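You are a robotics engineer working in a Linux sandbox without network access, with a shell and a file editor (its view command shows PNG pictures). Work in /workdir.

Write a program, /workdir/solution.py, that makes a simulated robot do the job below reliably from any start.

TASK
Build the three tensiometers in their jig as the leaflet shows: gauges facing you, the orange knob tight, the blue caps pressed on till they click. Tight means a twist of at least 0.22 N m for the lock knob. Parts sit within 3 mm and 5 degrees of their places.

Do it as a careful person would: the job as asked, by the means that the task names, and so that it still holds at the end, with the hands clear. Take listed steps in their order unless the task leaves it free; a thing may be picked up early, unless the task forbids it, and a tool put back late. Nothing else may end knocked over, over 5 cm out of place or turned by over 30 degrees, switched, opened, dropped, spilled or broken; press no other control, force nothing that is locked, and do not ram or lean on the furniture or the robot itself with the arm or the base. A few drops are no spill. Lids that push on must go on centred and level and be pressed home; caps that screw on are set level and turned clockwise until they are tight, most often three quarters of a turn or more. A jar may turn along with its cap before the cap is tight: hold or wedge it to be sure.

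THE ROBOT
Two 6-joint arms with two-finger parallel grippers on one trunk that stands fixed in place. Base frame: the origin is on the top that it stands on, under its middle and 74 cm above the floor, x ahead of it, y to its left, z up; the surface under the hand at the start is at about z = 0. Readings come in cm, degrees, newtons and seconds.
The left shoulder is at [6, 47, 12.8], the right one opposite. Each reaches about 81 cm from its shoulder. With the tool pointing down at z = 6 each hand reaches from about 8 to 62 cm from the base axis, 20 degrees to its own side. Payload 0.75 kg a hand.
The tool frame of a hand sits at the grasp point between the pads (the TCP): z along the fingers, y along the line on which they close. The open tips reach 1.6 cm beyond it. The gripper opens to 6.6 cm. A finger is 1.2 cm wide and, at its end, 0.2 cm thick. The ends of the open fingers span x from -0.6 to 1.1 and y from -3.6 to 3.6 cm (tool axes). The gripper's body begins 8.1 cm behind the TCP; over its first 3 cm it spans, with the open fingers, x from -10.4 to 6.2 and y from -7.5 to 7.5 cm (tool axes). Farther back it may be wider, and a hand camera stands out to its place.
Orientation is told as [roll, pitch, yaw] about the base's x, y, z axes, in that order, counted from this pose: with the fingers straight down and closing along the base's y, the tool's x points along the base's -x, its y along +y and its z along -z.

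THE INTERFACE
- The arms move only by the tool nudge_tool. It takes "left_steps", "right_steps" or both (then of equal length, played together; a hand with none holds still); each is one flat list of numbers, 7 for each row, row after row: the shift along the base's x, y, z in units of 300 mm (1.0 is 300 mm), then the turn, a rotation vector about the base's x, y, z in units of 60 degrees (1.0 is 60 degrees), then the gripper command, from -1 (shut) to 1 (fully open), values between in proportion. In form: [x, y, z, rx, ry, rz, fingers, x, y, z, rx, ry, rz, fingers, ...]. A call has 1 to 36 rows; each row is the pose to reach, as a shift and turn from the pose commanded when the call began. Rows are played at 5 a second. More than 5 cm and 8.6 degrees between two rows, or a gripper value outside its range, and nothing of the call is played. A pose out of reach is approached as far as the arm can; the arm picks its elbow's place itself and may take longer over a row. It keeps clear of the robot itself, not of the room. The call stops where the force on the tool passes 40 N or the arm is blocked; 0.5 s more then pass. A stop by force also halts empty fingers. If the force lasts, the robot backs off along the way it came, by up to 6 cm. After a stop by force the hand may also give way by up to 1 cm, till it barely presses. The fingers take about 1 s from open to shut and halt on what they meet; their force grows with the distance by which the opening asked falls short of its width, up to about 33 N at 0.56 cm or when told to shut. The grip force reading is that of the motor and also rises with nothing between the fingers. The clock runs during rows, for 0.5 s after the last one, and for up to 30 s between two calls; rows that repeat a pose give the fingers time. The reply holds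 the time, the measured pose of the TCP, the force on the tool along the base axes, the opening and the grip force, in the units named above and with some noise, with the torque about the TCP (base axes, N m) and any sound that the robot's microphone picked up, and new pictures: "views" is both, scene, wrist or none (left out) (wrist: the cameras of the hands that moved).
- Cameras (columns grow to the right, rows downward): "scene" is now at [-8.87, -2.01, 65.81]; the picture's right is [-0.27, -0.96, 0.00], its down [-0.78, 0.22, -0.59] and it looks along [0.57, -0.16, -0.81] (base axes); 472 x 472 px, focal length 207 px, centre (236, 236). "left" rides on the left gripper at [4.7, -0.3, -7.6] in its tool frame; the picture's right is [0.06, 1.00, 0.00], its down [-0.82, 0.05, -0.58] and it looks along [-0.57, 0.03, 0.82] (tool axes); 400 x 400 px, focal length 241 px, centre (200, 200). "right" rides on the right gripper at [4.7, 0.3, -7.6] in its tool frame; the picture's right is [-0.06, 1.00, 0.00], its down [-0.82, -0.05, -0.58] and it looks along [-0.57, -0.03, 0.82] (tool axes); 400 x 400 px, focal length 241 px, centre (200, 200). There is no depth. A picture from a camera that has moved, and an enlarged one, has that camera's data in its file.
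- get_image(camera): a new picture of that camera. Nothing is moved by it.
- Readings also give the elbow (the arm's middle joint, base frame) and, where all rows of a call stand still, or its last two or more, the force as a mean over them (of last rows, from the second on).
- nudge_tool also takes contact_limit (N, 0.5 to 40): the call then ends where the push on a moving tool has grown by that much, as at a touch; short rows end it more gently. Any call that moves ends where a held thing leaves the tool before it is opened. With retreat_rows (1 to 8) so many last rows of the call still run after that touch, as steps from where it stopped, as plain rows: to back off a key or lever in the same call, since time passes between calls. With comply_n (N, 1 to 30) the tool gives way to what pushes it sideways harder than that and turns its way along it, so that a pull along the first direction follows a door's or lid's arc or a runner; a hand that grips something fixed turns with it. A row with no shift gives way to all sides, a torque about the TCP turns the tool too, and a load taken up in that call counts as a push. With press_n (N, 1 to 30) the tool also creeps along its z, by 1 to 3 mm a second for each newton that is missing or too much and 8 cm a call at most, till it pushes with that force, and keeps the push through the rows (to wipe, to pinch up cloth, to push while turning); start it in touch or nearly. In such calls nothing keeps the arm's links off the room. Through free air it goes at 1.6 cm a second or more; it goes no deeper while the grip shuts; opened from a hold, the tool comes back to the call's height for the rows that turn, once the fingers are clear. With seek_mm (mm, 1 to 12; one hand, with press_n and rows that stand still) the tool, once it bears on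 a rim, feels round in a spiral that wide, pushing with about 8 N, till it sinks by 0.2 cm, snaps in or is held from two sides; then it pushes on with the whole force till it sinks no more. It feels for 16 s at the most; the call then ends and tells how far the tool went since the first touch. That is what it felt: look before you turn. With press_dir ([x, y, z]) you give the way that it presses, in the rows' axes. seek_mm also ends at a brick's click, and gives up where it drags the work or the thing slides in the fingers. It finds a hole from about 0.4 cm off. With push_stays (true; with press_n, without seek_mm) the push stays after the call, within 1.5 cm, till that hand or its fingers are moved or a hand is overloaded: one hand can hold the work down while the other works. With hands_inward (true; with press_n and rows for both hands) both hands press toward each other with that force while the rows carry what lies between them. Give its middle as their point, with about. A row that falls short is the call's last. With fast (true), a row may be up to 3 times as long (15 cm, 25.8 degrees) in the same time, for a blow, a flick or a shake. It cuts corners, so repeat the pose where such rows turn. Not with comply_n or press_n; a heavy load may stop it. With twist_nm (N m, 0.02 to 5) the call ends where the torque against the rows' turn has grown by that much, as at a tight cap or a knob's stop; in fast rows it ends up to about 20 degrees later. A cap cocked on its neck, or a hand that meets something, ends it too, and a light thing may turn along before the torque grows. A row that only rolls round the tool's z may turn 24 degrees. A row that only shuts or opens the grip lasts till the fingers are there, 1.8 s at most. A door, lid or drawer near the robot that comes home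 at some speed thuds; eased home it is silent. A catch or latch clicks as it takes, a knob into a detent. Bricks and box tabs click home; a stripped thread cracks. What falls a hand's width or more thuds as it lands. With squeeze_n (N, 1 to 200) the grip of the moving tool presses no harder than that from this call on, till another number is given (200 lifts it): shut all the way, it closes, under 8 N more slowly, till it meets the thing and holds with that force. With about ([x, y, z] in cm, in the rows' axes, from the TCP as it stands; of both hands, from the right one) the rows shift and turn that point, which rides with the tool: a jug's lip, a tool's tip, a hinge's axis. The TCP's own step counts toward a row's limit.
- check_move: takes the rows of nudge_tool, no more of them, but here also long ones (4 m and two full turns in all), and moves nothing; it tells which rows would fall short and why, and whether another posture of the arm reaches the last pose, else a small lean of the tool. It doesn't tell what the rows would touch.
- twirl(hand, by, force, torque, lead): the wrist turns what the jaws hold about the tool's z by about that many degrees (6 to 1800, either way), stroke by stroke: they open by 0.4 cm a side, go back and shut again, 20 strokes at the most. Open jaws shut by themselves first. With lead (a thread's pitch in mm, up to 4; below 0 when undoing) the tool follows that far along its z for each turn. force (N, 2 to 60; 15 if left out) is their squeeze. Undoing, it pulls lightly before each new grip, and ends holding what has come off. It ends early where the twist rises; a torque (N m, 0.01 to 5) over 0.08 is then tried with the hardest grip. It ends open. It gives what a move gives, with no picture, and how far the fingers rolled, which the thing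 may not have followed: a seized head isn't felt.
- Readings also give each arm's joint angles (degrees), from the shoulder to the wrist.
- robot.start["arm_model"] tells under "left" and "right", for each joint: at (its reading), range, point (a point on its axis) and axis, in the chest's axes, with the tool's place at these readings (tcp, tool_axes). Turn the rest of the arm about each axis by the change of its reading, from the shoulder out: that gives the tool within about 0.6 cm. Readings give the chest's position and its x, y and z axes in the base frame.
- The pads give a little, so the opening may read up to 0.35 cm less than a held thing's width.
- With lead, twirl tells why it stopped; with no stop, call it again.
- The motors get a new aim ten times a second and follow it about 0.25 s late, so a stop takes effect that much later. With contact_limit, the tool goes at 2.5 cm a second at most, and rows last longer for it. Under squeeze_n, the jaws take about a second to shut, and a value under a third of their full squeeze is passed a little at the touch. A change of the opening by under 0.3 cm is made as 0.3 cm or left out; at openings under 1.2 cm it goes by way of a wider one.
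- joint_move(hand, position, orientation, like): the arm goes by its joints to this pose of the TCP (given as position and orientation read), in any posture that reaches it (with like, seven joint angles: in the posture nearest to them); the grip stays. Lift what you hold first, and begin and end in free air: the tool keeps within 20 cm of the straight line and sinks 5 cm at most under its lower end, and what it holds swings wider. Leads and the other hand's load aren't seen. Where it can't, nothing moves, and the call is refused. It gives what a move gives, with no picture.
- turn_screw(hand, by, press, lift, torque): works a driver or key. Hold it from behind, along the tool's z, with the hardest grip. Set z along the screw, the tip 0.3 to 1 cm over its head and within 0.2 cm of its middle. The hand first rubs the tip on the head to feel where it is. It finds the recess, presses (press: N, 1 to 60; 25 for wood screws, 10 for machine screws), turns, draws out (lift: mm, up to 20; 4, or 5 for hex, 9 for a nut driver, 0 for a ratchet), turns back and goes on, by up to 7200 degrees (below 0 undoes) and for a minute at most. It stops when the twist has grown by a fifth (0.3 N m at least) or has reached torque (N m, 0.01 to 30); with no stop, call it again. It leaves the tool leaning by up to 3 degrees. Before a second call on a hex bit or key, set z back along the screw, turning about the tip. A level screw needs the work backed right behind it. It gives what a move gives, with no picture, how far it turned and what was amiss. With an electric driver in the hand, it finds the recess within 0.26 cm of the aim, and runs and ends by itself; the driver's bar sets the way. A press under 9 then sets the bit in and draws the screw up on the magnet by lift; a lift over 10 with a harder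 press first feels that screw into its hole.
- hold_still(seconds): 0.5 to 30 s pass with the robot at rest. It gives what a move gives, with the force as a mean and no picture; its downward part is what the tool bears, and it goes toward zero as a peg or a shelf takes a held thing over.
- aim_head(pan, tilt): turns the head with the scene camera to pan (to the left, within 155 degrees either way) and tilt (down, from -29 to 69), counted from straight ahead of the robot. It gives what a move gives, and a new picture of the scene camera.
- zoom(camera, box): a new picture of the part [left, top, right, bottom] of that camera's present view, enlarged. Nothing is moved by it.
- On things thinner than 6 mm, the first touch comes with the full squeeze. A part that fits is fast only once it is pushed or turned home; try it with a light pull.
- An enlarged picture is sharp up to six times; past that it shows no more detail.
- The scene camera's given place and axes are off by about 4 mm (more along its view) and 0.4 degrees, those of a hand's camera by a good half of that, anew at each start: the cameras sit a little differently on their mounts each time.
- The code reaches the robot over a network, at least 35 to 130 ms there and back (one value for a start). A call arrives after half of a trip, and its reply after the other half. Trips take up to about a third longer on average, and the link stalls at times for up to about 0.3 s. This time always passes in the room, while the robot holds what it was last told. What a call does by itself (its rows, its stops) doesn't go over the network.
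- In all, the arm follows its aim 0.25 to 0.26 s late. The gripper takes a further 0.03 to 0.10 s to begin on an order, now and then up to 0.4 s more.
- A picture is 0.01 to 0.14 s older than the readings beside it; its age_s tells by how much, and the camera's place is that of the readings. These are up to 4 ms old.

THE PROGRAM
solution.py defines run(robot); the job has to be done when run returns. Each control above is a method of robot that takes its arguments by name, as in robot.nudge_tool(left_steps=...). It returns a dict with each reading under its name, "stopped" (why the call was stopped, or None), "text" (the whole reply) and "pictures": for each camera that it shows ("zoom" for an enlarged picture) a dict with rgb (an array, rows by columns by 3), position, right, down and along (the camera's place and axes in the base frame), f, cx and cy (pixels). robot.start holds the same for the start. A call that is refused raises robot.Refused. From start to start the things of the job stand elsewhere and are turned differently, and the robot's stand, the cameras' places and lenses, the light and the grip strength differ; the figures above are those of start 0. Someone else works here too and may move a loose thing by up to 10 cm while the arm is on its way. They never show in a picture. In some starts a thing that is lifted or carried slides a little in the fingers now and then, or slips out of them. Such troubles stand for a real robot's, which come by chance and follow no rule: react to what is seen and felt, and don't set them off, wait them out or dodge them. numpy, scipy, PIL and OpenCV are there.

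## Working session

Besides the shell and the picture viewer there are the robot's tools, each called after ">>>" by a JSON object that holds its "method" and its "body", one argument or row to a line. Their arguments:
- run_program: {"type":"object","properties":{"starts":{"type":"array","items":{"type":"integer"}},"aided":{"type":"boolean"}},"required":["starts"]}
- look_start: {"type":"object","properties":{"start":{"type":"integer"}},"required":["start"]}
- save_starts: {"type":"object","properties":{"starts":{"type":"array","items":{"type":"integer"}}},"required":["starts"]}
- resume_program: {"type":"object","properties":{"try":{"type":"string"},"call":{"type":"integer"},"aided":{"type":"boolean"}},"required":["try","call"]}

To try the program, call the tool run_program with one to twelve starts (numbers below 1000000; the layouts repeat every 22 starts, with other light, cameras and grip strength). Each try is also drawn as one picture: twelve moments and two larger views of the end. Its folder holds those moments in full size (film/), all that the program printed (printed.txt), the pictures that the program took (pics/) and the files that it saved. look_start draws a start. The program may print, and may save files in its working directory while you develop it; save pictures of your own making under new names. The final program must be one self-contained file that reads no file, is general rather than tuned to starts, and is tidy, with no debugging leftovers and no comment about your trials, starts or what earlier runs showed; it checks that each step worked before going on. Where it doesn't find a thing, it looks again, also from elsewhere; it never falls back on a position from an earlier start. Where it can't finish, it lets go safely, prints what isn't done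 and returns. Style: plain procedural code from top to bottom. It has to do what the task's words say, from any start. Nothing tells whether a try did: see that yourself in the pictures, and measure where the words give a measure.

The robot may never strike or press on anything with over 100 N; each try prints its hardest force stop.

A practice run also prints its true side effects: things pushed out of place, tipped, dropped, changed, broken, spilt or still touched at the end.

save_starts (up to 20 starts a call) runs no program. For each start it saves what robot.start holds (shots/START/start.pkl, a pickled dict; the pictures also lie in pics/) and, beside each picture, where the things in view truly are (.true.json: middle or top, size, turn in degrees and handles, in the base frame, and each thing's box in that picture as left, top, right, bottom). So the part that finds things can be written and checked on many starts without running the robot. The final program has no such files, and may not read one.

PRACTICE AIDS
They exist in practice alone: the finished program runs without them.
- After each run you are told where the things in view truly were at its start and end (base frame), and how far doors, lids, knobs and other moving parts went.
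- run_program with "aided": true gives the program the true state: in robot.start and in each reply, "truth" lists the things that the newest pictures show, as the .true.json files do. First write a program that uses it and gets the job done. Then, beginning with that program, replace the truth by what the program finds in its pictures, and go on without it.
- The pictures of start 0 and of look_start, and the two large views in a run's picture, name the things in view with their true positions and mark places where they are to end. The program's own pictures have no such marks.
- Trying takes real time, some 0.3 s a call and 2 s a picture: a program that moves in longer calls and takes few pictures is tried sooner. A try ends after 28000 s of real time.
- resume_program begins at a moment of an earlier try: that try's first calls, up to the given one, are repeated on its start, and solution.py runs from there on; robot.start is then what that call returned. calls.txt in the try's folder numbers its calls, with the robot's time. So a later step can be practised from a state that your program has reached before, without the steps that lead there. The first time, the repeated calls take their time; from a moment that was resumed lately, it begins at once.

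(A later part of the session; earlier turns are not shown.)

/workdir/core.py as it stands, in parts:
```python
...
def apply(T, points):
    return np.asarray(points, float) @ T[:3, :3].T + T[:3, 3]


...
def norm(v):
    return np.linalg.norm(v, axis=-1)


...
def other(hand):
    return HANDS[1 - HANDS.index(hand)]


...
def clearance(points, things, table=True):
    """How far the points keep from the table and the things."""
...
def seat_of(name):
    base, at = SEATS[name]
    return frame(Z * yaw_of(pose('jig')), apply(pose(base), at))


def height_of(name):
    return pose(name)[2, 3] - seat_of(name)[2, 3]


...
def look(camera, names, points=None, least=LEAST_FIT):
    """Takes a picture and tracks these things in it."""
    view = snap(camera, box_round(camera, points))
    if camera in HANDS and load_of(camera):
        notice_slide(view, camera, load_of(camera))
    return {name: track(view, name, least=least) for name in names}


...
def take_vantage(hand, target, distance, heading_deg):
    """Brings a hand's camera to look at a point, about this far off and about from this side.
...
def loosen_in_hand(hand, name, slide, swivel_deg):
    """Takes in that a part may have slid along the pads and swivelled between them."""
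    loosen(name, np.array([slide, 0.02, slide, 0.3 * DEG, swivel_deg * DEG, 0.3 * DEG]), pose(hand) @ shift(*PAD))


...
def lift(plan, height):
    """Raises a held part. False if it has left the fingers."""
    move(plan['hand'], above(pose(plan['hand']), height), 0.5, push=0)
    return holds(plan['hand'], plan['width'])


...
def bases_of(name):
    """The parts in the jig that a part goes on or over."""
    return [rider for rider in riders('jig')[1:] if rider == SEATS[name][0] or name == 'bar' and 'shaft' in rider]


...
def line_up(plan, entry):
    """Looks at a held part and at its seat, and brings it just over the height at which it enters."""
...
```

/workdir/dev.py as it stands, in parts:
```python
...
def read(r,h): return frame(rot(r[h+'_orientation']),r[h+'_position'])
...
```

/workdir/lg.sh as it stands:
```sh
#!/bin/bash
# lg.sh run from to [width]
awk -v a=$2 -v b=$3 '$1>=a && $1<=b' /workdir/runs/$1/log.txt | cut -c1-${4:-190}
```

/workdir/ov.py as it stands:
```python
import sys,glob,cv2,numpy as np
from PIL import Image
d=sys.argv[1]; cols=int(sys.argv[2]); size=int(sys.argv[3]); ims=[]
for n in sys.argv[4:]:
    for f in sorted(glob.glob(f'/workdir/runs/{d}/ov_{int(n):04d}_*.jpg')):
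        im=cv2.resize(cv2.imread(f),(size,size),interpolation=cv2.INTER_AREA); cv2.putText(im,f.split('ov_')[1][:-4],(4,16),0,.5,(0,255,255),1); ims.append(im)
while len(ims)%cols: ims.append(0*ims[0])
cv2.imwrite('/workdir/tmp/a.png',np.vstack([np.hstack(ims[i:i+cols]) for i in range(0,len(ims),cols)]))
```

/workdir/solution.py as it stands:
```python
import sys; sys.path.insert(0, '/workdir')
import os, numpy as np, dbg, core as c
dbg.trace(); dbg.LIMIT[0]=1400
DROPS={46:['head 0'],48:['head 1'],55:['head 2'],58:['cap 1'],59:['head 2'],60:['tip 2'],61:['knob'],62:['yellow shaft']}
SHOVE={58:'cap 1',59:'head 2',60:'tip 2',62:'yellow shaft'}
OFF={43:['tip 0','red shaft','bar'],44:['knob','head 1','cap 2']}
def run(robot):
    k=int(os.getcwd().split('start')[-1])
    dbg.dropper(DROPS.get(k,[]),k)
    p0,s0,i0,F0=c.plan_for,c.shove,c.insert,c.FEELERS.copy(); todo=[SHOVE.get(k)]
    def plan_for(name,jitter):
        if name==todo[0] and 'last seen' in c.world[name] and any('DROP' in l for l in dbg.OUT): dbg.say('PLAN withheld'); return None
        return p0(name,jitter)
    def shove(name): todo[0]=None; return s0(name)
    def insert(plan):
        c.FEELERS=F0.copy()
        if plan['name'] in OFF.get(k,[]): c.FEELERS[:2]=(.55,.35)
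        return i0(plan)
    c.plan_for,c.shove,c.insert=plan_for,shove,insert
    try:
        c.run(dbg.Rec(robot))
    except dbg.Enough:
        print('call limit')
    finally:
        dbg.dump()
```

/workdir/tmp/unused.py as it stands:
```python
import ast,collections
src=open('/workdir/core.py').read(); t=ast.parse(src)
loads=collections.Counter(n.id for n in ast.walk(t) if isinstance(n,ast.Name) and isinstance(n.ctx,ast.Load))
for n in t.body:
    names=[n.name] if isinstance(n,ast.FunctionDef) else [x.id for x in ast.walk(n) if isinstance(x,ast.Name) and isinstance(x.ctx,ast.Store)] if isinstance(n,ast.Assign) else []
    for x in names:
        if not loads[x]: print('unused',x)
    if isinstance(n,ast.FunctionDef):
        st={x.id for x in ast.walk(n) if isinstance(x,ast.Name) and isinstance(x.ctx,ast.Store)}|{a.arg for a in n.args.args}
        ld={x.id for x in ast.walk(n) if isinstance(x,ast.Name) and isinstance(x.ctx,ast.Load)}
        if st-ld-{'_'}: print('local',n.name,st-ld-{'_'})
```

View /workdir/tmp/a.png

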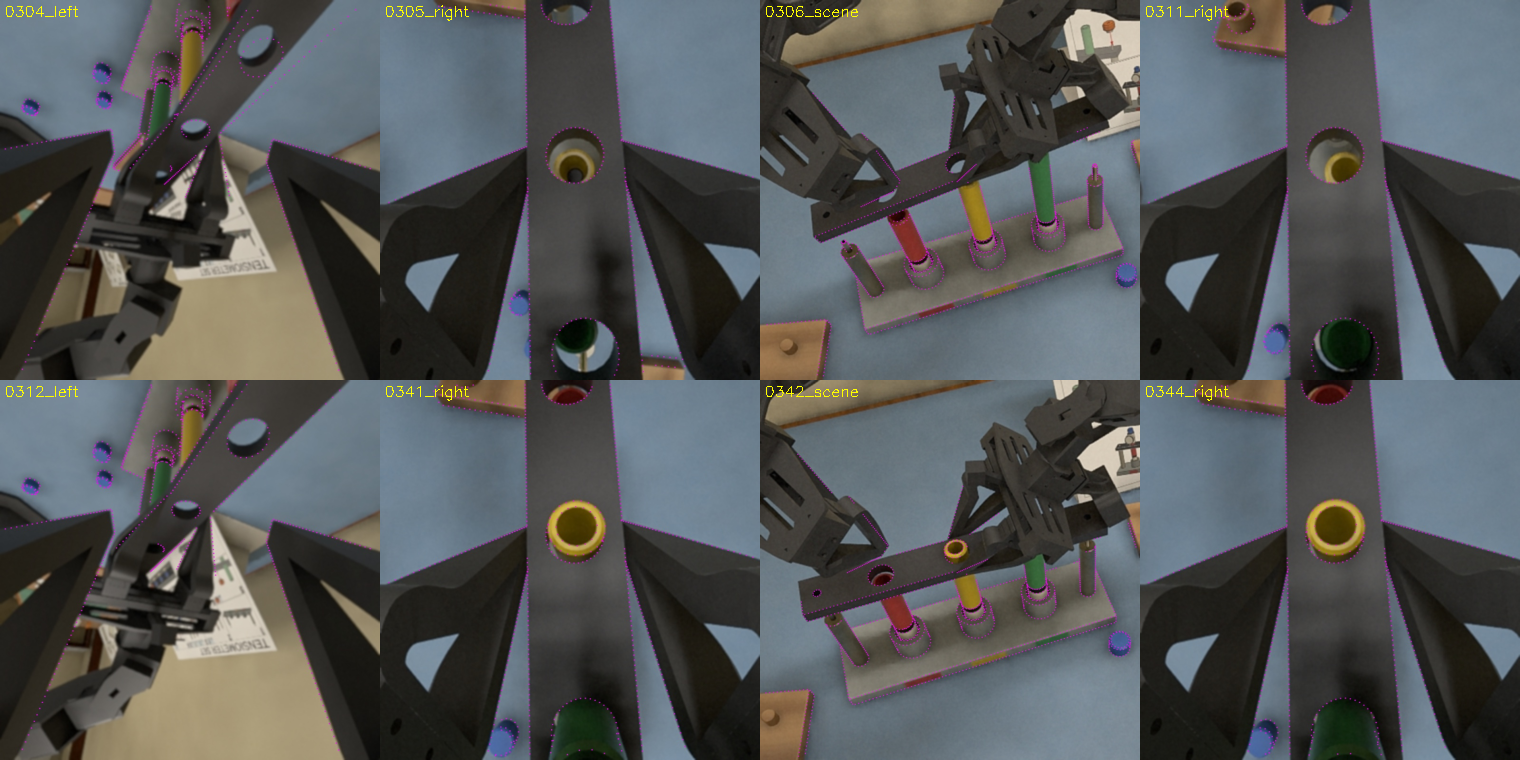

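```bash
cd /workdir && ./lg.sh 048_start43 345 392 200 | grep look | cut -c1-175 | head -9; python3 ov.py 048_start43 3 500 $(ls runs/048_start43 | grep -E "^ov_0(34[5-9]|35[5-9]|36[0-9]|37[0-9])_(left|scene)" | cut -c4-7 | head -3); ls runs/048_start43/film; grep -h "LOWER \['bar'\]" runs/04[0-48]_*/log.txt | awk '{print ($4>0.3)?"stuck "$4:"ok"}' | sort | uniq -c | sort -rn | head -1; for d in runs/04[0-4]_*; do grep "LOWER \['bar'\]" $d/log.txt | awk -v d=$(basename $d) '$4>0.3{s=s" "$4} END{if(s) print d,s}'; done
```

```text
345 look left jig + 0.67,1.00 d0.03 | green shaft + 0.62,0.71 d0.03 | yellow shaft + 0.93,1.00 d0.03 | bar + 0.90,0.87 d0.03 
356 look right green shaft + 0.85,1.00 d0.04 | yellow shaft + 0.98,1.00 d0.04 | bar + 0.93,0.95 d0.01 
357 look scene jig + 0.79,0.95 d0.02 | green shaft + 0.88,1.00 d0.06 | red shaft + 0.97,1.00 d0.01 | yellow shaft + 0.97,0.95 d0.05 | bar + 0.97,0.96 d0.05 
359 look right green shaft + 0.74,0.97 d0.01 | yellow shaft + 0.98,1.00 d0.02 | bar + 0.95,0.91 d0.00 
360 look left jig + 0.66,1.00 d0.03 | green shaft + 0.75,0.64 d0.01 | yellow shaft + 0.92,1.00 d0.01 | bar + 0.88,0.87 d0.02 
370 look right green shaft + 0.88,1.00 d0.10 | yellow shaft + 0.97,0.87 d0.07 | bar + 0.94,0.95 d0.01 
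371 look scene jig + 0.79,0.95 d0.02 | green shaft + 0.95,1.00 d0.07 | red shaft + 0.98,1.00 d0.02 | yellow shaft + 0.98,1.00 d0.04 | bar + 0.95,1.00 d0.07 
373 look right green shaft NO 0.23,0.81 d0.01 | yellow shaft + 0.48,0.93 d0.01 | bar + 0.90,0.96 d0.00 
374 look left jig + 0.67,1.00 d0.02 | green shaft + 0.60,0.52 d0.06 | yellow shaft + 0.68,0.67 d0.04 | bar + 0.91,0.83 d0.01 
00_0s.png
01_68s.png
02_115s.png
03_183s.png
04_291s.png
05_454s.png
06_691s.png
07_861s.png
08_1068s.png
09_1315s.png
10_1624s.png
11_1946s.png
     58 ok
041_start52  0.91
041_start53  2.11
043_start85  0.89
043_start96  5.76 6.03 1.91 2.31 0.43
044_start19  0.87
```

View /workdir/tmp/a.png

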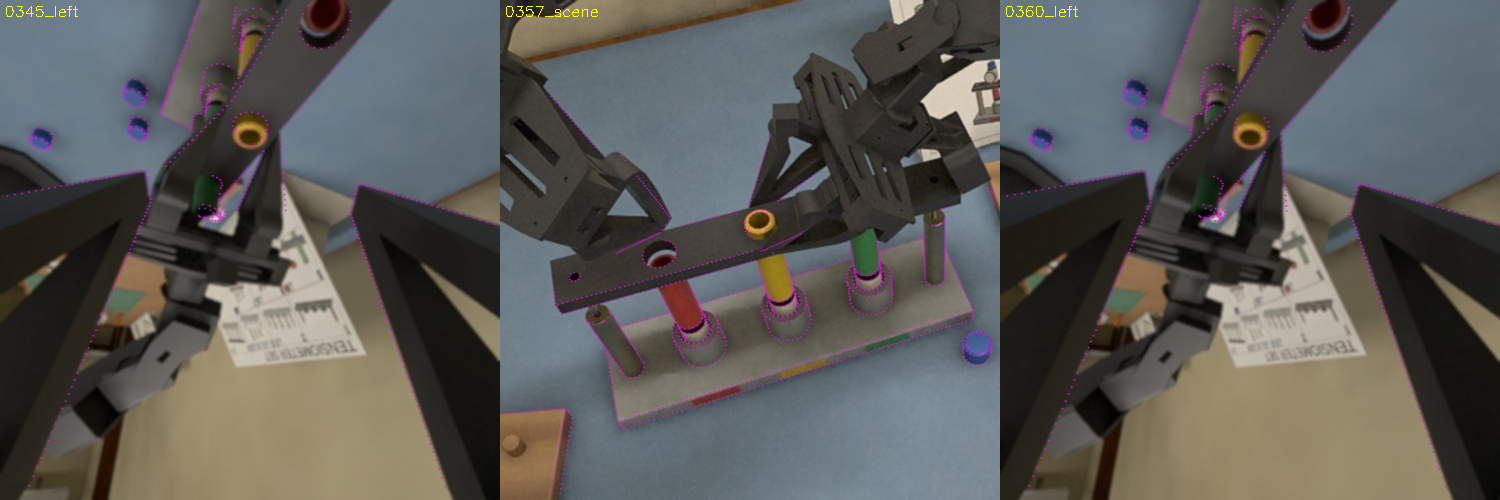

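```bash
cd /workdir && ls src && grep -n "def insert" -A 110 src/h_job.py
```

```text
a_base.py
b_things.py
c_model.py
d_see.py
e_find.py
f_move.py
g_plan.py
h_job.py
339:def insert(plan):
340-    """Brings a held part to its seat and lets it go there. Where it is held up, it is lined up again, then also
341-    with the other hand's camera, then tried a little aside. False if it is lost or does not go in."""
342-    hand, name, kind = plan['hand'], plan['name'], kind_of(plan['name'])
343-    entry, plan['aside'], plan['watchers'] = kind['entry'], np.zeros(2), [hand]
344-    if bases_of(name):
345-        loosen_bases(name)
346-        look('scene', ['jig'] + bases_of(name), np.vstack([extent(base, 4) for base in bases_of(name)]))
347-    if not travel(hand, tool_for(plan, entry + 2.7)):
348-        return False
349-    for attempt, plan['aside'] in enumerate(FEELERS):
350-        if not holds(hand, plan['width']):
351-            return False
352-        if attempt == 2 and take_vantage(other(hand), apply(seat_of(name), Z * entry), 22, 0):
353-            look(other(hand), ['jig'] + bases_of(name))
354-            plan['watchers'].append(other(hand))
355-        if not line_up(plan, entry):
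356-            loosen_in_hand(hand, name, 0.4, 8)
357-            continue
358-        height = lower(plan)
359-        if height < kind['stands'] + 0.3 and holds(hand, plan['width']):
360-            even_out(hand, name)
361-            let_go(plan, 'jig')
362-            return True
363-        entry = min(kind['entry'], height + 0.4) if name == 'bar' else entry
364-        lift(plan, entry + 1.2 - height)
365-        loosen_bases(name)
366-    return False
367-
368-
369-def lay_down(plan):
370-    """Frees the hand: lays its part on a free place of the table, or notes that the part has slipped out."""
371-    hand, name = plan['hand'], plan['name']
372-    set_fingers(hand, 0)
373-    if arms[hand]['opening'] < 0.5:
374-        return lose(name)
375-    parent, local = world[name]['home']
376-    places = [plan['place']] if 'place' in plan else free_places(hand, name, plan['hold'], plan['width'])
377-    for place in [good_place(name, places), *places[:3], pose(parent) @ local @ plan['take'] @ inv(plan['hold'])]:
378-        if place is not None and travel(hand, shift(z=3.5) @ place @ plan['hold']):
379-            loosen_in_hand(hand, name, 0.3, 6)
380-            look(hand, [name], extent(name, 1))
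381-            move(hand, shift(z=0.1) @ place @ inv(world[name]['local']), 0.4, push=0)
382-            break
383-        set_fingers(hand, 0)
384-        if arms[hand]['opening'] < 0.5:
385-            return lose(name)
386-    else:
387-        move(hand, shift(z=-extent(name)[:, 2].min()) @ pose(hand), 0.4, push=0, contact_limit=10)
388-    let_go(plan, None)
389-    look(hand, [name], extent(name, 3))
390-
391-
392-def turn_over(name):
393-    """Takes a fallen shaft to lie the other way round: its ends look alike, but only one goes on the tip."""
394-    put(name, None, pose(name) @ shift(z=SHAFT_LENGTH[name.split()[0]]) @ UPSIDE_DOWN, spread(0.2, 0.2, 2, 2))
395-
396-
397-def shove(name):
398-    """Pushes a fallen part that the fingers can't get round a little way, with their ends."""
399-    plan = world[name]['parent'] is None and 0 < extent(name)[:, 2].max() < 9 and plan_shove(name)
400-    if plan:
401-        hand, T, stroke = plan
402-        park(other(hand))
403-        set_fingers(hand, 1.2)
404-        if travel(hand, above(T, 4)) and settle(hand, T, Z * 1.7, 0.2):
405-            move(hand, shift(*stroke) @ T, 0.4, push=0, contact_limit=15)
406-            move(hand, above(shift(*-stroke / 6) @ pose(hand), 4), push=0)
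407-            lose(name)
408-
409-
410-def fit(name):
411-    """Takes a part to its seat, and begins anew where something goes wrong."""
412-    link['snapped'], misses = False, 0
413-    for attempt in range(8):
414-        if misses % 3 == 2 and is_known(name):
415-            lose(name)
416-        if (attempt or not is_known(name)) and not locate(name) and attempt > 1:
417-            break
418-        if is_seated(name):
419-            return True
420-        plan = plan_for(name, min(attempt, 3))
421-        misses = 0 if plan and take(plan) else misses + 1
422-        if misses in (3, 6):
423-            shove(name)
424-        if misses:
425-            continue
426-        inserted = lift(plan, kind_of(name)['lift'] + 0.5) and 'place' not in plan and insert(plan)
427-        park(other(plan['hand']))
428-        if inserted and check(plan['hand'], name):
429-            return True
430-        if load_of(plan['hand']):
431-            lay_down(plan)
432-            if 'shaft' in name and 'place' not in plan and 'last seen' in world[name] and is_known(name):
433-                turn_over(name)
434-    return is_seated(name)
435-
436-
437-# ---------------------------------------------------------------- the knob, the gauges and the caps
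438-
439-def tighten():
440-    """Turns the knob in quarter turns that keep the fingers off the green shaft, till two grips in a row
441-    meet the full twist."""
442-    def grip(heading_deg):
443-        return shift(z=height_of('knob') + 2.3) @ seat_of('knob') @ pointing(heading_deg * DEG, 0)
444-
445-    _, hand, heading = min((sum(strain(hand, grip(heading - back)) for back in (0, 45, 90)), hand, heading)
446-                           for hand in HANDS for heading in (135, -45))
447-    park(other(hand))
448-    set_fingers(hand, 3.9)
449-    if not travel(hand, shift(z=2.5) @ grip(heading)):
```

```bash
cd /workdir && sed -n 225,338p src/h_job.py && grep -n "def plan_shove" -A 45 src/g_plan.py && grep -n "def lift" -A 25 src/h_job.py
```

```text
    put(name, hand, inv(plan['hold']), np.zeros(6))
    loosen(name, spread(0.14, 0.12, 2.5, 2.5), pose(hand) @ shift(*PAD))
    return True


def lift(plan, height):
    """Raises a held part. False if it has left the fingers."""
    move(plan['hand'], above(pose(plan['hand']), height), 0.5, push=0)
    return holds(plan['hand'], plan['width'])


def lead_of(name, height):
    """The point of a part that has to be right at this height over its seat, and where it has to be.
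    On the bar it is the hole for the next shaft or stud."""
    if name == 'bar':
        pins = [(y, apply(pose(colour + ' shaft'), Z * SHAFT_LENGTH[colour])) for colour, y in reversed(STATIONS.items())]
        for y, top in pins + [(y, apply(pose('jig'), (0, y, top))) for y, top in STUDS]:
            if top[2] < seat_of(name)[2, 3] + height + 0.7:
                return Y * y, top
    return np.zeros(3), seat_of(name)[:3, 3]


def tool_for(plan, height):
    """The tool's pose that holds a part at this height over its seat."""
    goal = seat_of(plan['name']) @ frame(Z * plan['spin'], Z * height)
    point, target = lead_of(plan['name'], height)
    aside = (target - apply(goal, point))[:2].clip(-0.5, 0.5) + plan['aside']
    return shift(*aside) @ goal @ inv(world[plan['name']]['local'])


def bases_of(name):
    """The parts in the jig that a part goes on or over."""
    return [rider for rider in riders('jig')[1:] if rider == SEATS[name][0] or name == 'bar' and 'shaft' in rider]


def loosen_bases(name):
    """Takes in that what a part goes on may have shifted in its play, though not in height."""
    for base in bases_of(name):
        put(base, 'jig', shift(z=-height_of(base)) @ world[base]['local'], spread(0.1, 0.01, 1, 1.5))


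def line_up(plan, entry):
    """Looks at a held part and at its seat, and brings it just over the height at which it enters."""
    hand, name = plan['hand'], plan['name']
    names = ['jig'] + bases_of(name) + [name]
    loosen_in_hand(hand, name, 0.2, 4)
    both = np.vstack([extent(name, 1), around(apply(seat_of(name), Z * entry), 2.5)])
    seen = [look(hand, names, both)[name], look('scene', names, np.vstack([both, around(seat_of(name)[:3, 3], 5)]))[name]]
    if not any(seen) or not settle(hand, tool_for(plan, entry + 0.9), world[name]['local'][:3, 3], 0.3):
        return False
    loosen_in_hand(hand, name, 0.05, 1)
    for camera in plan['watchers']:
        look(camera, names, None if name == 'bar' else around(apply(seat_of(name), Z * (entry + 1.2)), 2.8))
    return settle(hand, tool_for(plan, entry + 0.3), apply(world[name]['local'], lead_of(name, entry + 0.3)[0]), 0.06)


def lower(plan):
    """Lowers a held part step by step, pushing harder where it is held up. Gives the height at which it stays."""
    hand, name, kind = plan['hand'], plan['name'], kind_of(plan['name'])
    push, floor = 0, -0.15 if 'cap' in name else 0.06
    for _ in range(45):
        height = height_of(name)
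        step = 0.35 if kind['entry'] - height < 0.5 or name == 'bar' else 0.6
        most = kind['push'] if height < 0.5 else min(kind['push'], 8)
        if not move(hand, tool_for(plan, max(height - step, floor - 0.2)), 0.15, push) or not holds(hand, plan['width']):
            break
        if height_of(name) < floor or 'cap' in name and link['snapped']:
            break
        if height_of(name) < height - 0.12:
            push = max(0, push - 2) if push < 10 else push
        elif push >= most:
            break
        else:
            push = min(most, push + 2.5 + push / 3)
    height = height_of(name)
    follow(hand, [arms[hand]['joints']] * 3, push=0)
    return height


def even_out(hand, name):
    """Sets a seated shaft upright over its socket. Pushes the bar to the back of its play with one finger,
    for the gauges' weight will lean the shafts to the front."""
    if 'shaft' in name:
        miss = apply(pose('jig'), Y * STATIONS[name.split()[0]]) - pose(name)[:3, 3]
        if norm(miss[:2]) > 0.1:
            move(hand, shift(*miss[:2].clip(-0.3, 0.3)) @ pose(hand), push=0)
    if name == 'bar':
        attach(name, 'jig')
        middle = pose(hand)
        set_fingers(hand, 5.0)
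        for goal in (shift(0.95) @ middle, middle):
            move(hand, goal, 0.2, push=0)
        for colour, y in STATIONS.items():
            put(colour + ' shaft', 'jig', shift(0, y, PLATE_TOP + 5), spread(0.08, 0.04, 0.7, 0))


def let_go(plan, parent):
    """Opens the fingers and rises clear of a part."""
    hand, name = plan['hand'], plan['name']
    attach(name, parent)
    loosen(name, spread(0.1, 0.3, 2, 2))
    set_fingers(hand, opening_for(plan['width']))
    move(hand, above(pose(hand), min(4.0, hover_height(name, pose(hand)))), 1.0)


def check(hand, name):
    """Looks at a part that was let go, from the hand and from the head. True if it shows in its seat."""
    seen = [look(hand, ['jig', name], extent(name, 2))[name], look('scene', ['jig', name], extent(name, 5))[name]]
    return any(seen) and is_seated(name)


FEELERS = np.vstack([np.zeros((4, 3)), circle(0.2, 0, 6), circle(0.35, 0, 8)])[:, :2]


201:def plan_shove(name):
202-    """Chooses a hand, its pose behind a part, and a stroke that pushes the part toward open table."""
203-    whole = apply(pose(name), skin(world[name]['shape'], 1.0))
204-    middle, options = whole.mean(0), []
205-    for hand in HANDS:
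206-        things, others = obstacles(hand, [other(hand)]) + guards(), obstacles(hand, [other(hand), name])
207-        for angle in np.arange(0, 360, 20) * DEG:
208-            way = apply(frame(Z * angle), X)
209-            if min(clearance(whole + Z / 2 + way * step, others, table=False) for step in (1, 2, 3, 4)) < -0.1:
210-                continue
211-            room = clearance(np.array([middle + 4 * way]), others + guards(), table=False) + link['random'].random()
212-            behind = shift(*middle + way * (((whole - middle) @ way).min() - 1.4))
213-            for heading, lean in np.mgrid[0:360:45, -15:46:15].reshape(2, -1).T:
214-                T = behind @ pointing(angle + heading * DEG, lean * DEG) @ FINGERTIPS
215-                cost = pose_cost(hand, T, -0.6, 4, things) + pose_cost(hand, shift(*5 * way) @ T, -0.6, 4, others + guards())
216-                options.append((cost - 4 * room, hand, T, 5 * way))
217-    cost, hand, T, stroke = min(options, key=lambda option: option[0], default=[np.inf] * 4)
218-    return cost < MAKESHIFT and is_allowed(hand, T) and (hand, T, stroke)
219-
220-
221-def plan_for(name, jitter):
222-    """Plans the next move of a part. Where a spare one like it is easier to get, that takes over its name."""
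223-    for spare in [name] + [twin for twin in SEATS if world[twin]['shape'] is world[name]['shape'] and twin > name]:
224-        world[name], world[spare] = world[spare], world[name]
225-        plan = is_known(name) and plan_grip(name, jitter)
226-        if plan:
227-            return plan
228-        world[name], world[spare] = world[spare], world[name]
229-    return is_known(name) and plan_relay(name, jitter)
230:def lift(plan, height):
231-    """Raises a held part. False if it has left the fingers."""
232-    move(plan['hand'], above(pose(plan['hand']), height), 0.5, push=0)
233-    return holds(plan['hand'], plan['width'])
234-
235-
236-def lead_of(name, height):
237-    """The point of a part that has to be right at this height over its seat, and where it has to be.
238-    On the bar it is the hole for the next shaft or stud."""
239-    if name == 'bar':
240-        pins = [(y, apply(pose(colour + ' shaft'), Z * SHAFT_LENGTH[colour])) for colour, y in reversed(STATIONS.items())]
241-        for y, top in pins + [(y, apply(pose('jig'), (0, y, top))) for y, top in STUDS]:
242-            if top[2] < seat_of(name)[2, 3] + height + 0.7:
243-                return Y * y, top
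244-    return np.zeros(3), seat_of(name)[:3, 3]
245-
246-
247-def tool_for(plan, height):
248-    """The tool's pose that holds a part at this height over its seat."""
249-    goal = seat_of(plan['name']) @ frame(Z * plan['spin'], Z * height)
250-    point, target = lead_of(plan['name'], height)
251-    aside = (target - apply(goal, point))[:2].clip(-0.5, 0.5) + plan['aside']
252-    return shift(*aside) @ goal @ inv(world[plan['name']]['local'])
253-
254-
255-def bases_of(name):
```

```bash
cd /workdir && grep -n "^def settle" -A 28 src/f_move.py; grep -n "^def move" -A 32 src/f_move.py; grep -n "^def follow" -A 45 src/f_move.py; grep -n "^KINDS" -A 16 src/*.py | cut -c1-170
```

```text
96:def settle(hand, goal, point, tolerance):
97-    """Moves till a point of the tool's frame is this near to where the goal puts it, or till the hand is held up."""
98-    miss = np.zeros(3)
99-    for _ in range(8):
100-        if not move(hand, goal):
101-            return False
102-        before, miss = miss, apply(pose(hand), point) - apply(goal, point)
103-        held_up = norm(miss) > 0.9 or miss[2] > max(0.15, before[2] - 0.02) and before[2] > 0.15
104-        if held_up or norm(miss[:2]) < tolerance and abs(miss[2]) < 0.15:
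105-            break
106-    return norm(miss) < 0.35
107-
108-
109-def set_fingers(hand, opening):
110-    arms[hand]['grip'] = float(np.clip(opening / 3.3 - 1, -1, 1))
111-    send(hand, [arms[hand]['aim']] * 2)
112-
113-
114-def load_of(hand):
115-    return next((name for name, node in world.items() if node['parent'] == hand and node['shape']), None)
116-
117-
118-def other(hand):
119-    return HANDS[1 - HANDS.index(hand)]
120-
121-
122-def guards():
123-    """The room round the robot's own body that the arms refuse to enter, in the form of obstacles."""
124-    return [(MAST_GUARD, np.eye(4), 50)] + [(FOOT_GUARD, shift(*-arm['shoulder']), 20) for arm in arms.values()]
91:def move(hand, goal, pace=0.7, push=None, **options):
92-    path = straight(hand, pose(hand), goal, pace)
93-    return is_playable(hand, path) and follow(hand, path + path[-1:], push, **options)
94-
95-
96-def settle(hand, goal, point, tolerance):
97-    """Moves till a point of the tool's frame is this near to where the goal puts it, or till the hand is held up."""
98-    miss = np.zeros(3)
99-    for _ in range(8):
100-        if not move(hand, goal):
101-            return False
102-        before, miss = miss, apply(pose(hand), point) - apply(goal, point)
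103-        held_up = norm(miss) > 0.9 or miss[2] > max(0.15, before[2] - 0.02) and before[2] > 0.15
104-        if held_up or norm(miss[:2]) < tolerance and abs(miss[2]) < 0.15:
105-            break
106-    return norm(miss) < 0.35
107-
108-
109-def set_fingers(hand, opening):
110-    arms[hand]['grip'] = float(np.clip(opening / 3.3 - 1, -1, 1))
111-    send(hand, [arms[hand]['aim']] * 2)
112-
113-
114-def load_of(hand):
115-    return next((name for name, node in world.items() if node['parent'] == hand and node['shape']), None)
116-
117-
118-def other(hand):
119-    return HANDS[1 - HANDS.index(hand)]
120-
121-
122-def guards():
123-    """The room round the robot's own body that the arms refuse to enter, in the form of obstacles."""
48:def follow(hand, path, push=None, in_the_open=False, **options):
49-    """Leads the joints along a path of readings. Without a push, a miss at its end tells where the command truly
50-    lies; a large miss is believed only in the open, for elsewhere the hand may have met something."""
51-    arm = arms[hand]
52-    anchor, commands = arm['joints'], []
53-    for joints in path:
54-        moving = np.abs(joints - anchor) > 0.05 * DEG
55-        arm['way'], anchor = np.where(moving, np.sign(joints - anchor), arm['way']), np.where(moving, joints, anchor)
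56-        commands.append(command_for(hand, anchor, push or 0))
57-    followed = send(hand, commands, **options)
58-    if followed and push is None:
59-        miss = arm['joints'] - anchor
60-        small = miss.clip(-USUAL_MISS, USUAL_MISS)
61-        arm['aim'] = arm['aim'] + small / 2 + in_the_open * (miss - small)
62-    return followed
63-
64-
65-def straight(hand, start, goal, pace):
66-    """The joint readings along a straight way of the tool, pace cm apart."""
67-    step = difference(goal, start)
68-    count = 1 + int(max(norm(step[:3]) / pace, norm(step[3:]) / (5 * DEG)))
69-    return [joints_to_read(hand, displaced(start, step * (index + 1) / count)) for index in range(count)]
70-
71-
72-def swing(hand, start, goal):
73-    """The joint readings along a way that is straight in the joints."""
74-    fine = np.linspace(start, goal, 13)
75-    tools = [chain(hand, joints)[6] for joints in fine]
76-    steps = np.array([difference(b, a) for a, b in zip(tools, tools[1:])])
77-    rows = max(norm(steps[:, :3]).max() / 3.2, norm(steps[:, 3:]).max() / (6.5 * DEG),
78-               np.abs(fine[1] - start).max() / (9 * DEG))
79-    return list(np.linspace(start, goal, 2 + int(12 * rows))[1:])
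80-
81-
82-def in_range(joints, slack=0.0):
83-    return (joints > JOINT_LOW - slack).all() and (joints < JOINT_HIGH + slack).all()
84-
85-
86-def is_playable(hand, path):
87-    steps = np.diff([arms[hand]['joints']] + path, axis=0)
88-    return all(in_range(joints, DEG) for joints in path) and np.abs(steps).max() < 25 * DEG
89-
90-
91-def move(hand, goal, pace=0.7, push=None, **options):
92-    path = straight(hand, pose(hand), goal, pace)
93-    return is_playable(hand, path) and follow(hand, path + path[-1:], push, **options)
src/g_plan.py:29:KINDS = {
src/g_plan.py-30-    'tip': dict(DEFAULTS, entry=3.0, push=7, grips=round_grips(2.2, [4.4], (15, 30, 45, 57), 45, (3.2, 1.5))),
src/g_plan.py-31-    **{colour: dict(DEFAULTS, entry=1.5, push=8,
src/g_plan.py-32-                    grips=round_grips(2.2, heights, (15, 30, 45, 57, 68), 35, (length / 2, 1.5)))
src/g_plan.py-33-       for (colour, length), heights in zip(SHAFT_LENGTH.items(), ((4.5, 6.3), (4.5, 6.3, 8.3), (4.5, 6.3, 8.3, 10.3)))},
src/g_plan.py-34-    'bar': dict(DEFAULTS, entry=7.6, lift=2.0, push=8, turns=ALL_ROUND[::12], skews=(0, -4, 4, -8, 8),
src/g_plan.py-35-                rests=[UPRIGHT], falls=[],
src/g_plan.py-36-                grips=grips(4.0, [(0, 0, 1.25)], [90], (-18, -9, 0, 9, 18), 0)
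src/g_plan.py-37-                + grips(4.0, [(0, y, 1.25) for y in (-3.5, 3.5)], [90], (-18, 0, 18), 0, dislike=5)
src/g_plan.py-38-                + grips(4.0, [(0, y, 1.25) for y in (7, -7, 11, -11)], [90], (-18, 0, 18), 0, dislike=MAKESHIFT)),
src/g_plan.py-39-    'knob': dict(DEFAULTS, entry=1.35, lift=2.0, push=3, stands=0.5, skews=(0, -6, 6), rests=[UPRIGHT] + LYING,
src/g_plan.py-40-                 falls=[UPSIDE_DOWN, frame(Y * 50 * DEG)],
src/g_plan.py-41-                 grips=round_grips(2.9, [1.6], range(-30, 46, 15), 15, [1.4])
src/g_plan.py-42-                 + grips(2.9, [Z * 1.3], [0], [-22], 15, 0.4, 2)),
src/g_plan.py-43-    'head': dict(DEFAULTS, entry=1.6, push=5, turns=[UPRIGHT], spins=(0, -30, 30, -60, 60, -90, 90),
src/g_plan.py-44-                 rests=[frame(X * np.pi / 2), frame(-X * np.pi / 2), frame(-Y * np.pi / 2)],
src/g_plan.py-45-                 falls=[frame(Y * np.pi / 2) @ frame(Z * roll * DEG) for roll in (0, 45, -45)]
```

```bash
cd /workdir && python3 - <<'EOF'
import re
p='src/h_job.py'
s=open(p).read()
old="""        if attempt == 2 and take_vantage(other(hand), apply(seat_of(name), Z * entry), 22, 0):
            look(other(hand), ['jig'] + bases_of(name))
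            plan['watchers'].append(other(hand))
        if not line_up(plan, entry):
            loosen_in_hand(hand, name, 0.4, 8)
            continue
"""
new="""        if attempt == 2 and name != 'bar' and take_vantage(other(hand), apply(seat_of(name), Z * entry), 22, 0):
            look(other(hand), ['jig'] + bases_of(name))
            plan['watchers'].append(other(hand))
        if not line_up(plan, entry):
            entry = kind['entry']
            lift(plan, max(0, entry + 1.2 - height_of(name)))
            loosen_in_hand(hand, name, 0.4, 8)
            continue
"""
assert old in s
s=s.replace(old,new)
open(p,'w').write(s)
p='src/g_plan.py'
s=open(p).read()
old="""            if min(clearance(whole + Z / 2 + way * step, others, table=False) for step in (1, 2, 3, 4)) < -0.1:
                continue
"""
new="""            blocked = min(clearance(whole + Z / 2 + way * step, others, table=False) for step in (1, 2, 3, 4)) < -0.1
            if blocked or norm(middle + 5 * way) > max(48, norm(middle)):
                continue
"""
assert old in s
s=s.replace(old,new)
s=s.replace('a stroke that pushes the part toward open table."""','a stroke that pushes the part toward open table within reach."""')
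open(p,'w').write(s)
EOF
python3 build.py && python3 tmp/unused.py; awk 'length>125' core.py; wc -l core.py; cp core.py solution.py; cp core.py tmp/core_049.py; python3 -c "
import ast;ast.parse(open('solution.py').read());print('ok')"; grep -n "open(\|pickle\|truth\|print(" solution.py | head -20; ls runs 2>/dev/null | tail -3; ls | head -60
```

```text
unused run
1891 core.py
ok
1891:    print('Not done: ' + ', '.join(undone) if undone else 'The three tensiometers are built.')
048_start60
048_start61
048_start62
__pycache__
build.py
core.py
dbg.py
dev.py
lg.sh
ov.py
pics
runs
shots
solution.py
src
start0
tile.py
tmp
vis.py
```

```bash
cd /workdir && grep -n -i "trial\|earlier run\|start [0-9]\|debug\|todo\|batch\|observed\|tuned" solution.py | head; sed -n 1,60p solution.py; sed -n 1835,1891p solution.py
```

```text
"""Builds three tensiometers in their jig.

Lengths are in cm, angles in radians unless a name says otherwise. The program keeps a model of the
things, the arms and the cameras, with one covariance for all of it, and corrects that model by the
edges in each picture. Every part is looked at before it is taken, in the hand, and after it is set.
"""
import cv2
import numpy as np
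from scipy.spatial import ConvexHull
from scipy.spatial.transform import Rotation

DEG = np.pi / 180
X, Y, Z = np.eye(3)
HANDS = ('left', 'right')

link = {}     # the robot, its newest reply and the random numbers
world = {}    # name: parent, pose in the parent, shape, and slot in the covariance
arms = {}     # hand: geometry, readings, error terms and the commanded state
belief = {}   # the covariance, and each camera's colour of the mat


# ---------------------------------------------------------------- frames

def frame(rotvec=(0, 0, 0), at=(0, 0, 0)):
    T = np.eye(4)
    T[:3, :3] = cv2.Rodrigues(np.array(rotvec, float))[0]
    T[:3, 3] = at
    return T


def shift(x=0, y=0, z=0):
    return frame(at=(x, y, z))


def inv(T):
    return np.linalg.inv(T)


def apply(T, points):
    return np.asarray(points, float) @ T[:3, :3].T + T[:3, 3]


def moved(T, step):
    """T after a shift and a turn along its own axes."""
    return T @ frame(step[3:], step[:3])


def difference(A, B):
    """The shift and the turn, along the outer axes, that lead from B to A."""
    return np.r_[A[:3, 3] - B[:3, 3], Rotation.from_matrix(A[:3, :3] @ B[:3, :3].T).as_rotvec()]


def displaced(T, step):
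    """T after a shift and a turn along the outer axes."""
    out = frame(step[3:]) @ T
    out[:3, 3] = T[:3, 3] + step[:3]
    return out


def adjoint(T):
        if not plan:
            break
        hand = plan['hand']
        if take(plan):
            look(hand, [name], extent(name, 1))
            move(hand, pose(name) @ frame(-Z * turn_of(name)) @ inv(world[name]['local']), push=0)
            let_go(plan, 'jig')
        check(hand, name)
    return is_seated(name) and abs(turn_of(name)) < 4 * DEG


def press_home(name):
    """Presses a cap with the shut fingertips till it snaps, unless it has done so already."""
    hand = link['worker']
    if link['snapped']:
        return True
    options = [shift(*apply(pose(name), Z * 1.8)) @ pointing(heading * DEG, lean * DEG) @ FINGERTIPS
               for heading in range(0, 360, 30) for lean in (0, 10, 20)]
    goal = min(options, key=lambda T: strain(hand, shift(z=2) @ T) + 3 * tilt_of(T @ pointing(0, 0)))
    set_fingers(hand, 0.8)
    if travel(hand, shift(z=1.5) @ goal) and settle(hand, shift(z=0.4) @ goal, Z * 1.7, 0.1):
        for push in (0, 8, 15, 21, 26, 31):
            if link['snapped'] or not move(hand, shift(z=-0.3) @ goal, 0.15, push):
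                break
        move(hand, shift(z=3) @ goal, 0.5, push=0)
    set_fingers(hand, 4.2)
    loosen(name, spread(0.1, 0.15, 2, 2))
    return check(hand, name) and link['snapped']


def finish(name):
    """Does what a part needs once it is in its seat."""
    return tighten() if name == 'knob' else straighten(name) if 'head' in name else 'cap' not in name or press_home(name)


def build():
    """Goes through the leaflet. Gives what is left undone."""
    names = list(SEATS)
    if not get_bearings():
        return names
    for index, name in enumerate(names):
        if not any(fit(name) and finish(name) for _ in range(2)):
            return names[index:]
    for hand in HANDS:
        park(hand)
    for name in names[8:]:
        loosen(name, spread(0.05, 0.03, 1, 2))
    look('scene', ['jig'] + names[3:], extent('jig', 9))
    return [name for name in names[8:11] if not straighten(name)]


def run(robot):
    begin(robot)
    undone = build()
    for hand in HANDS:
        park(hand)
    print('Not done: ' + ', '.join(undone) if undone else 'The three tensiometers are built.')
```

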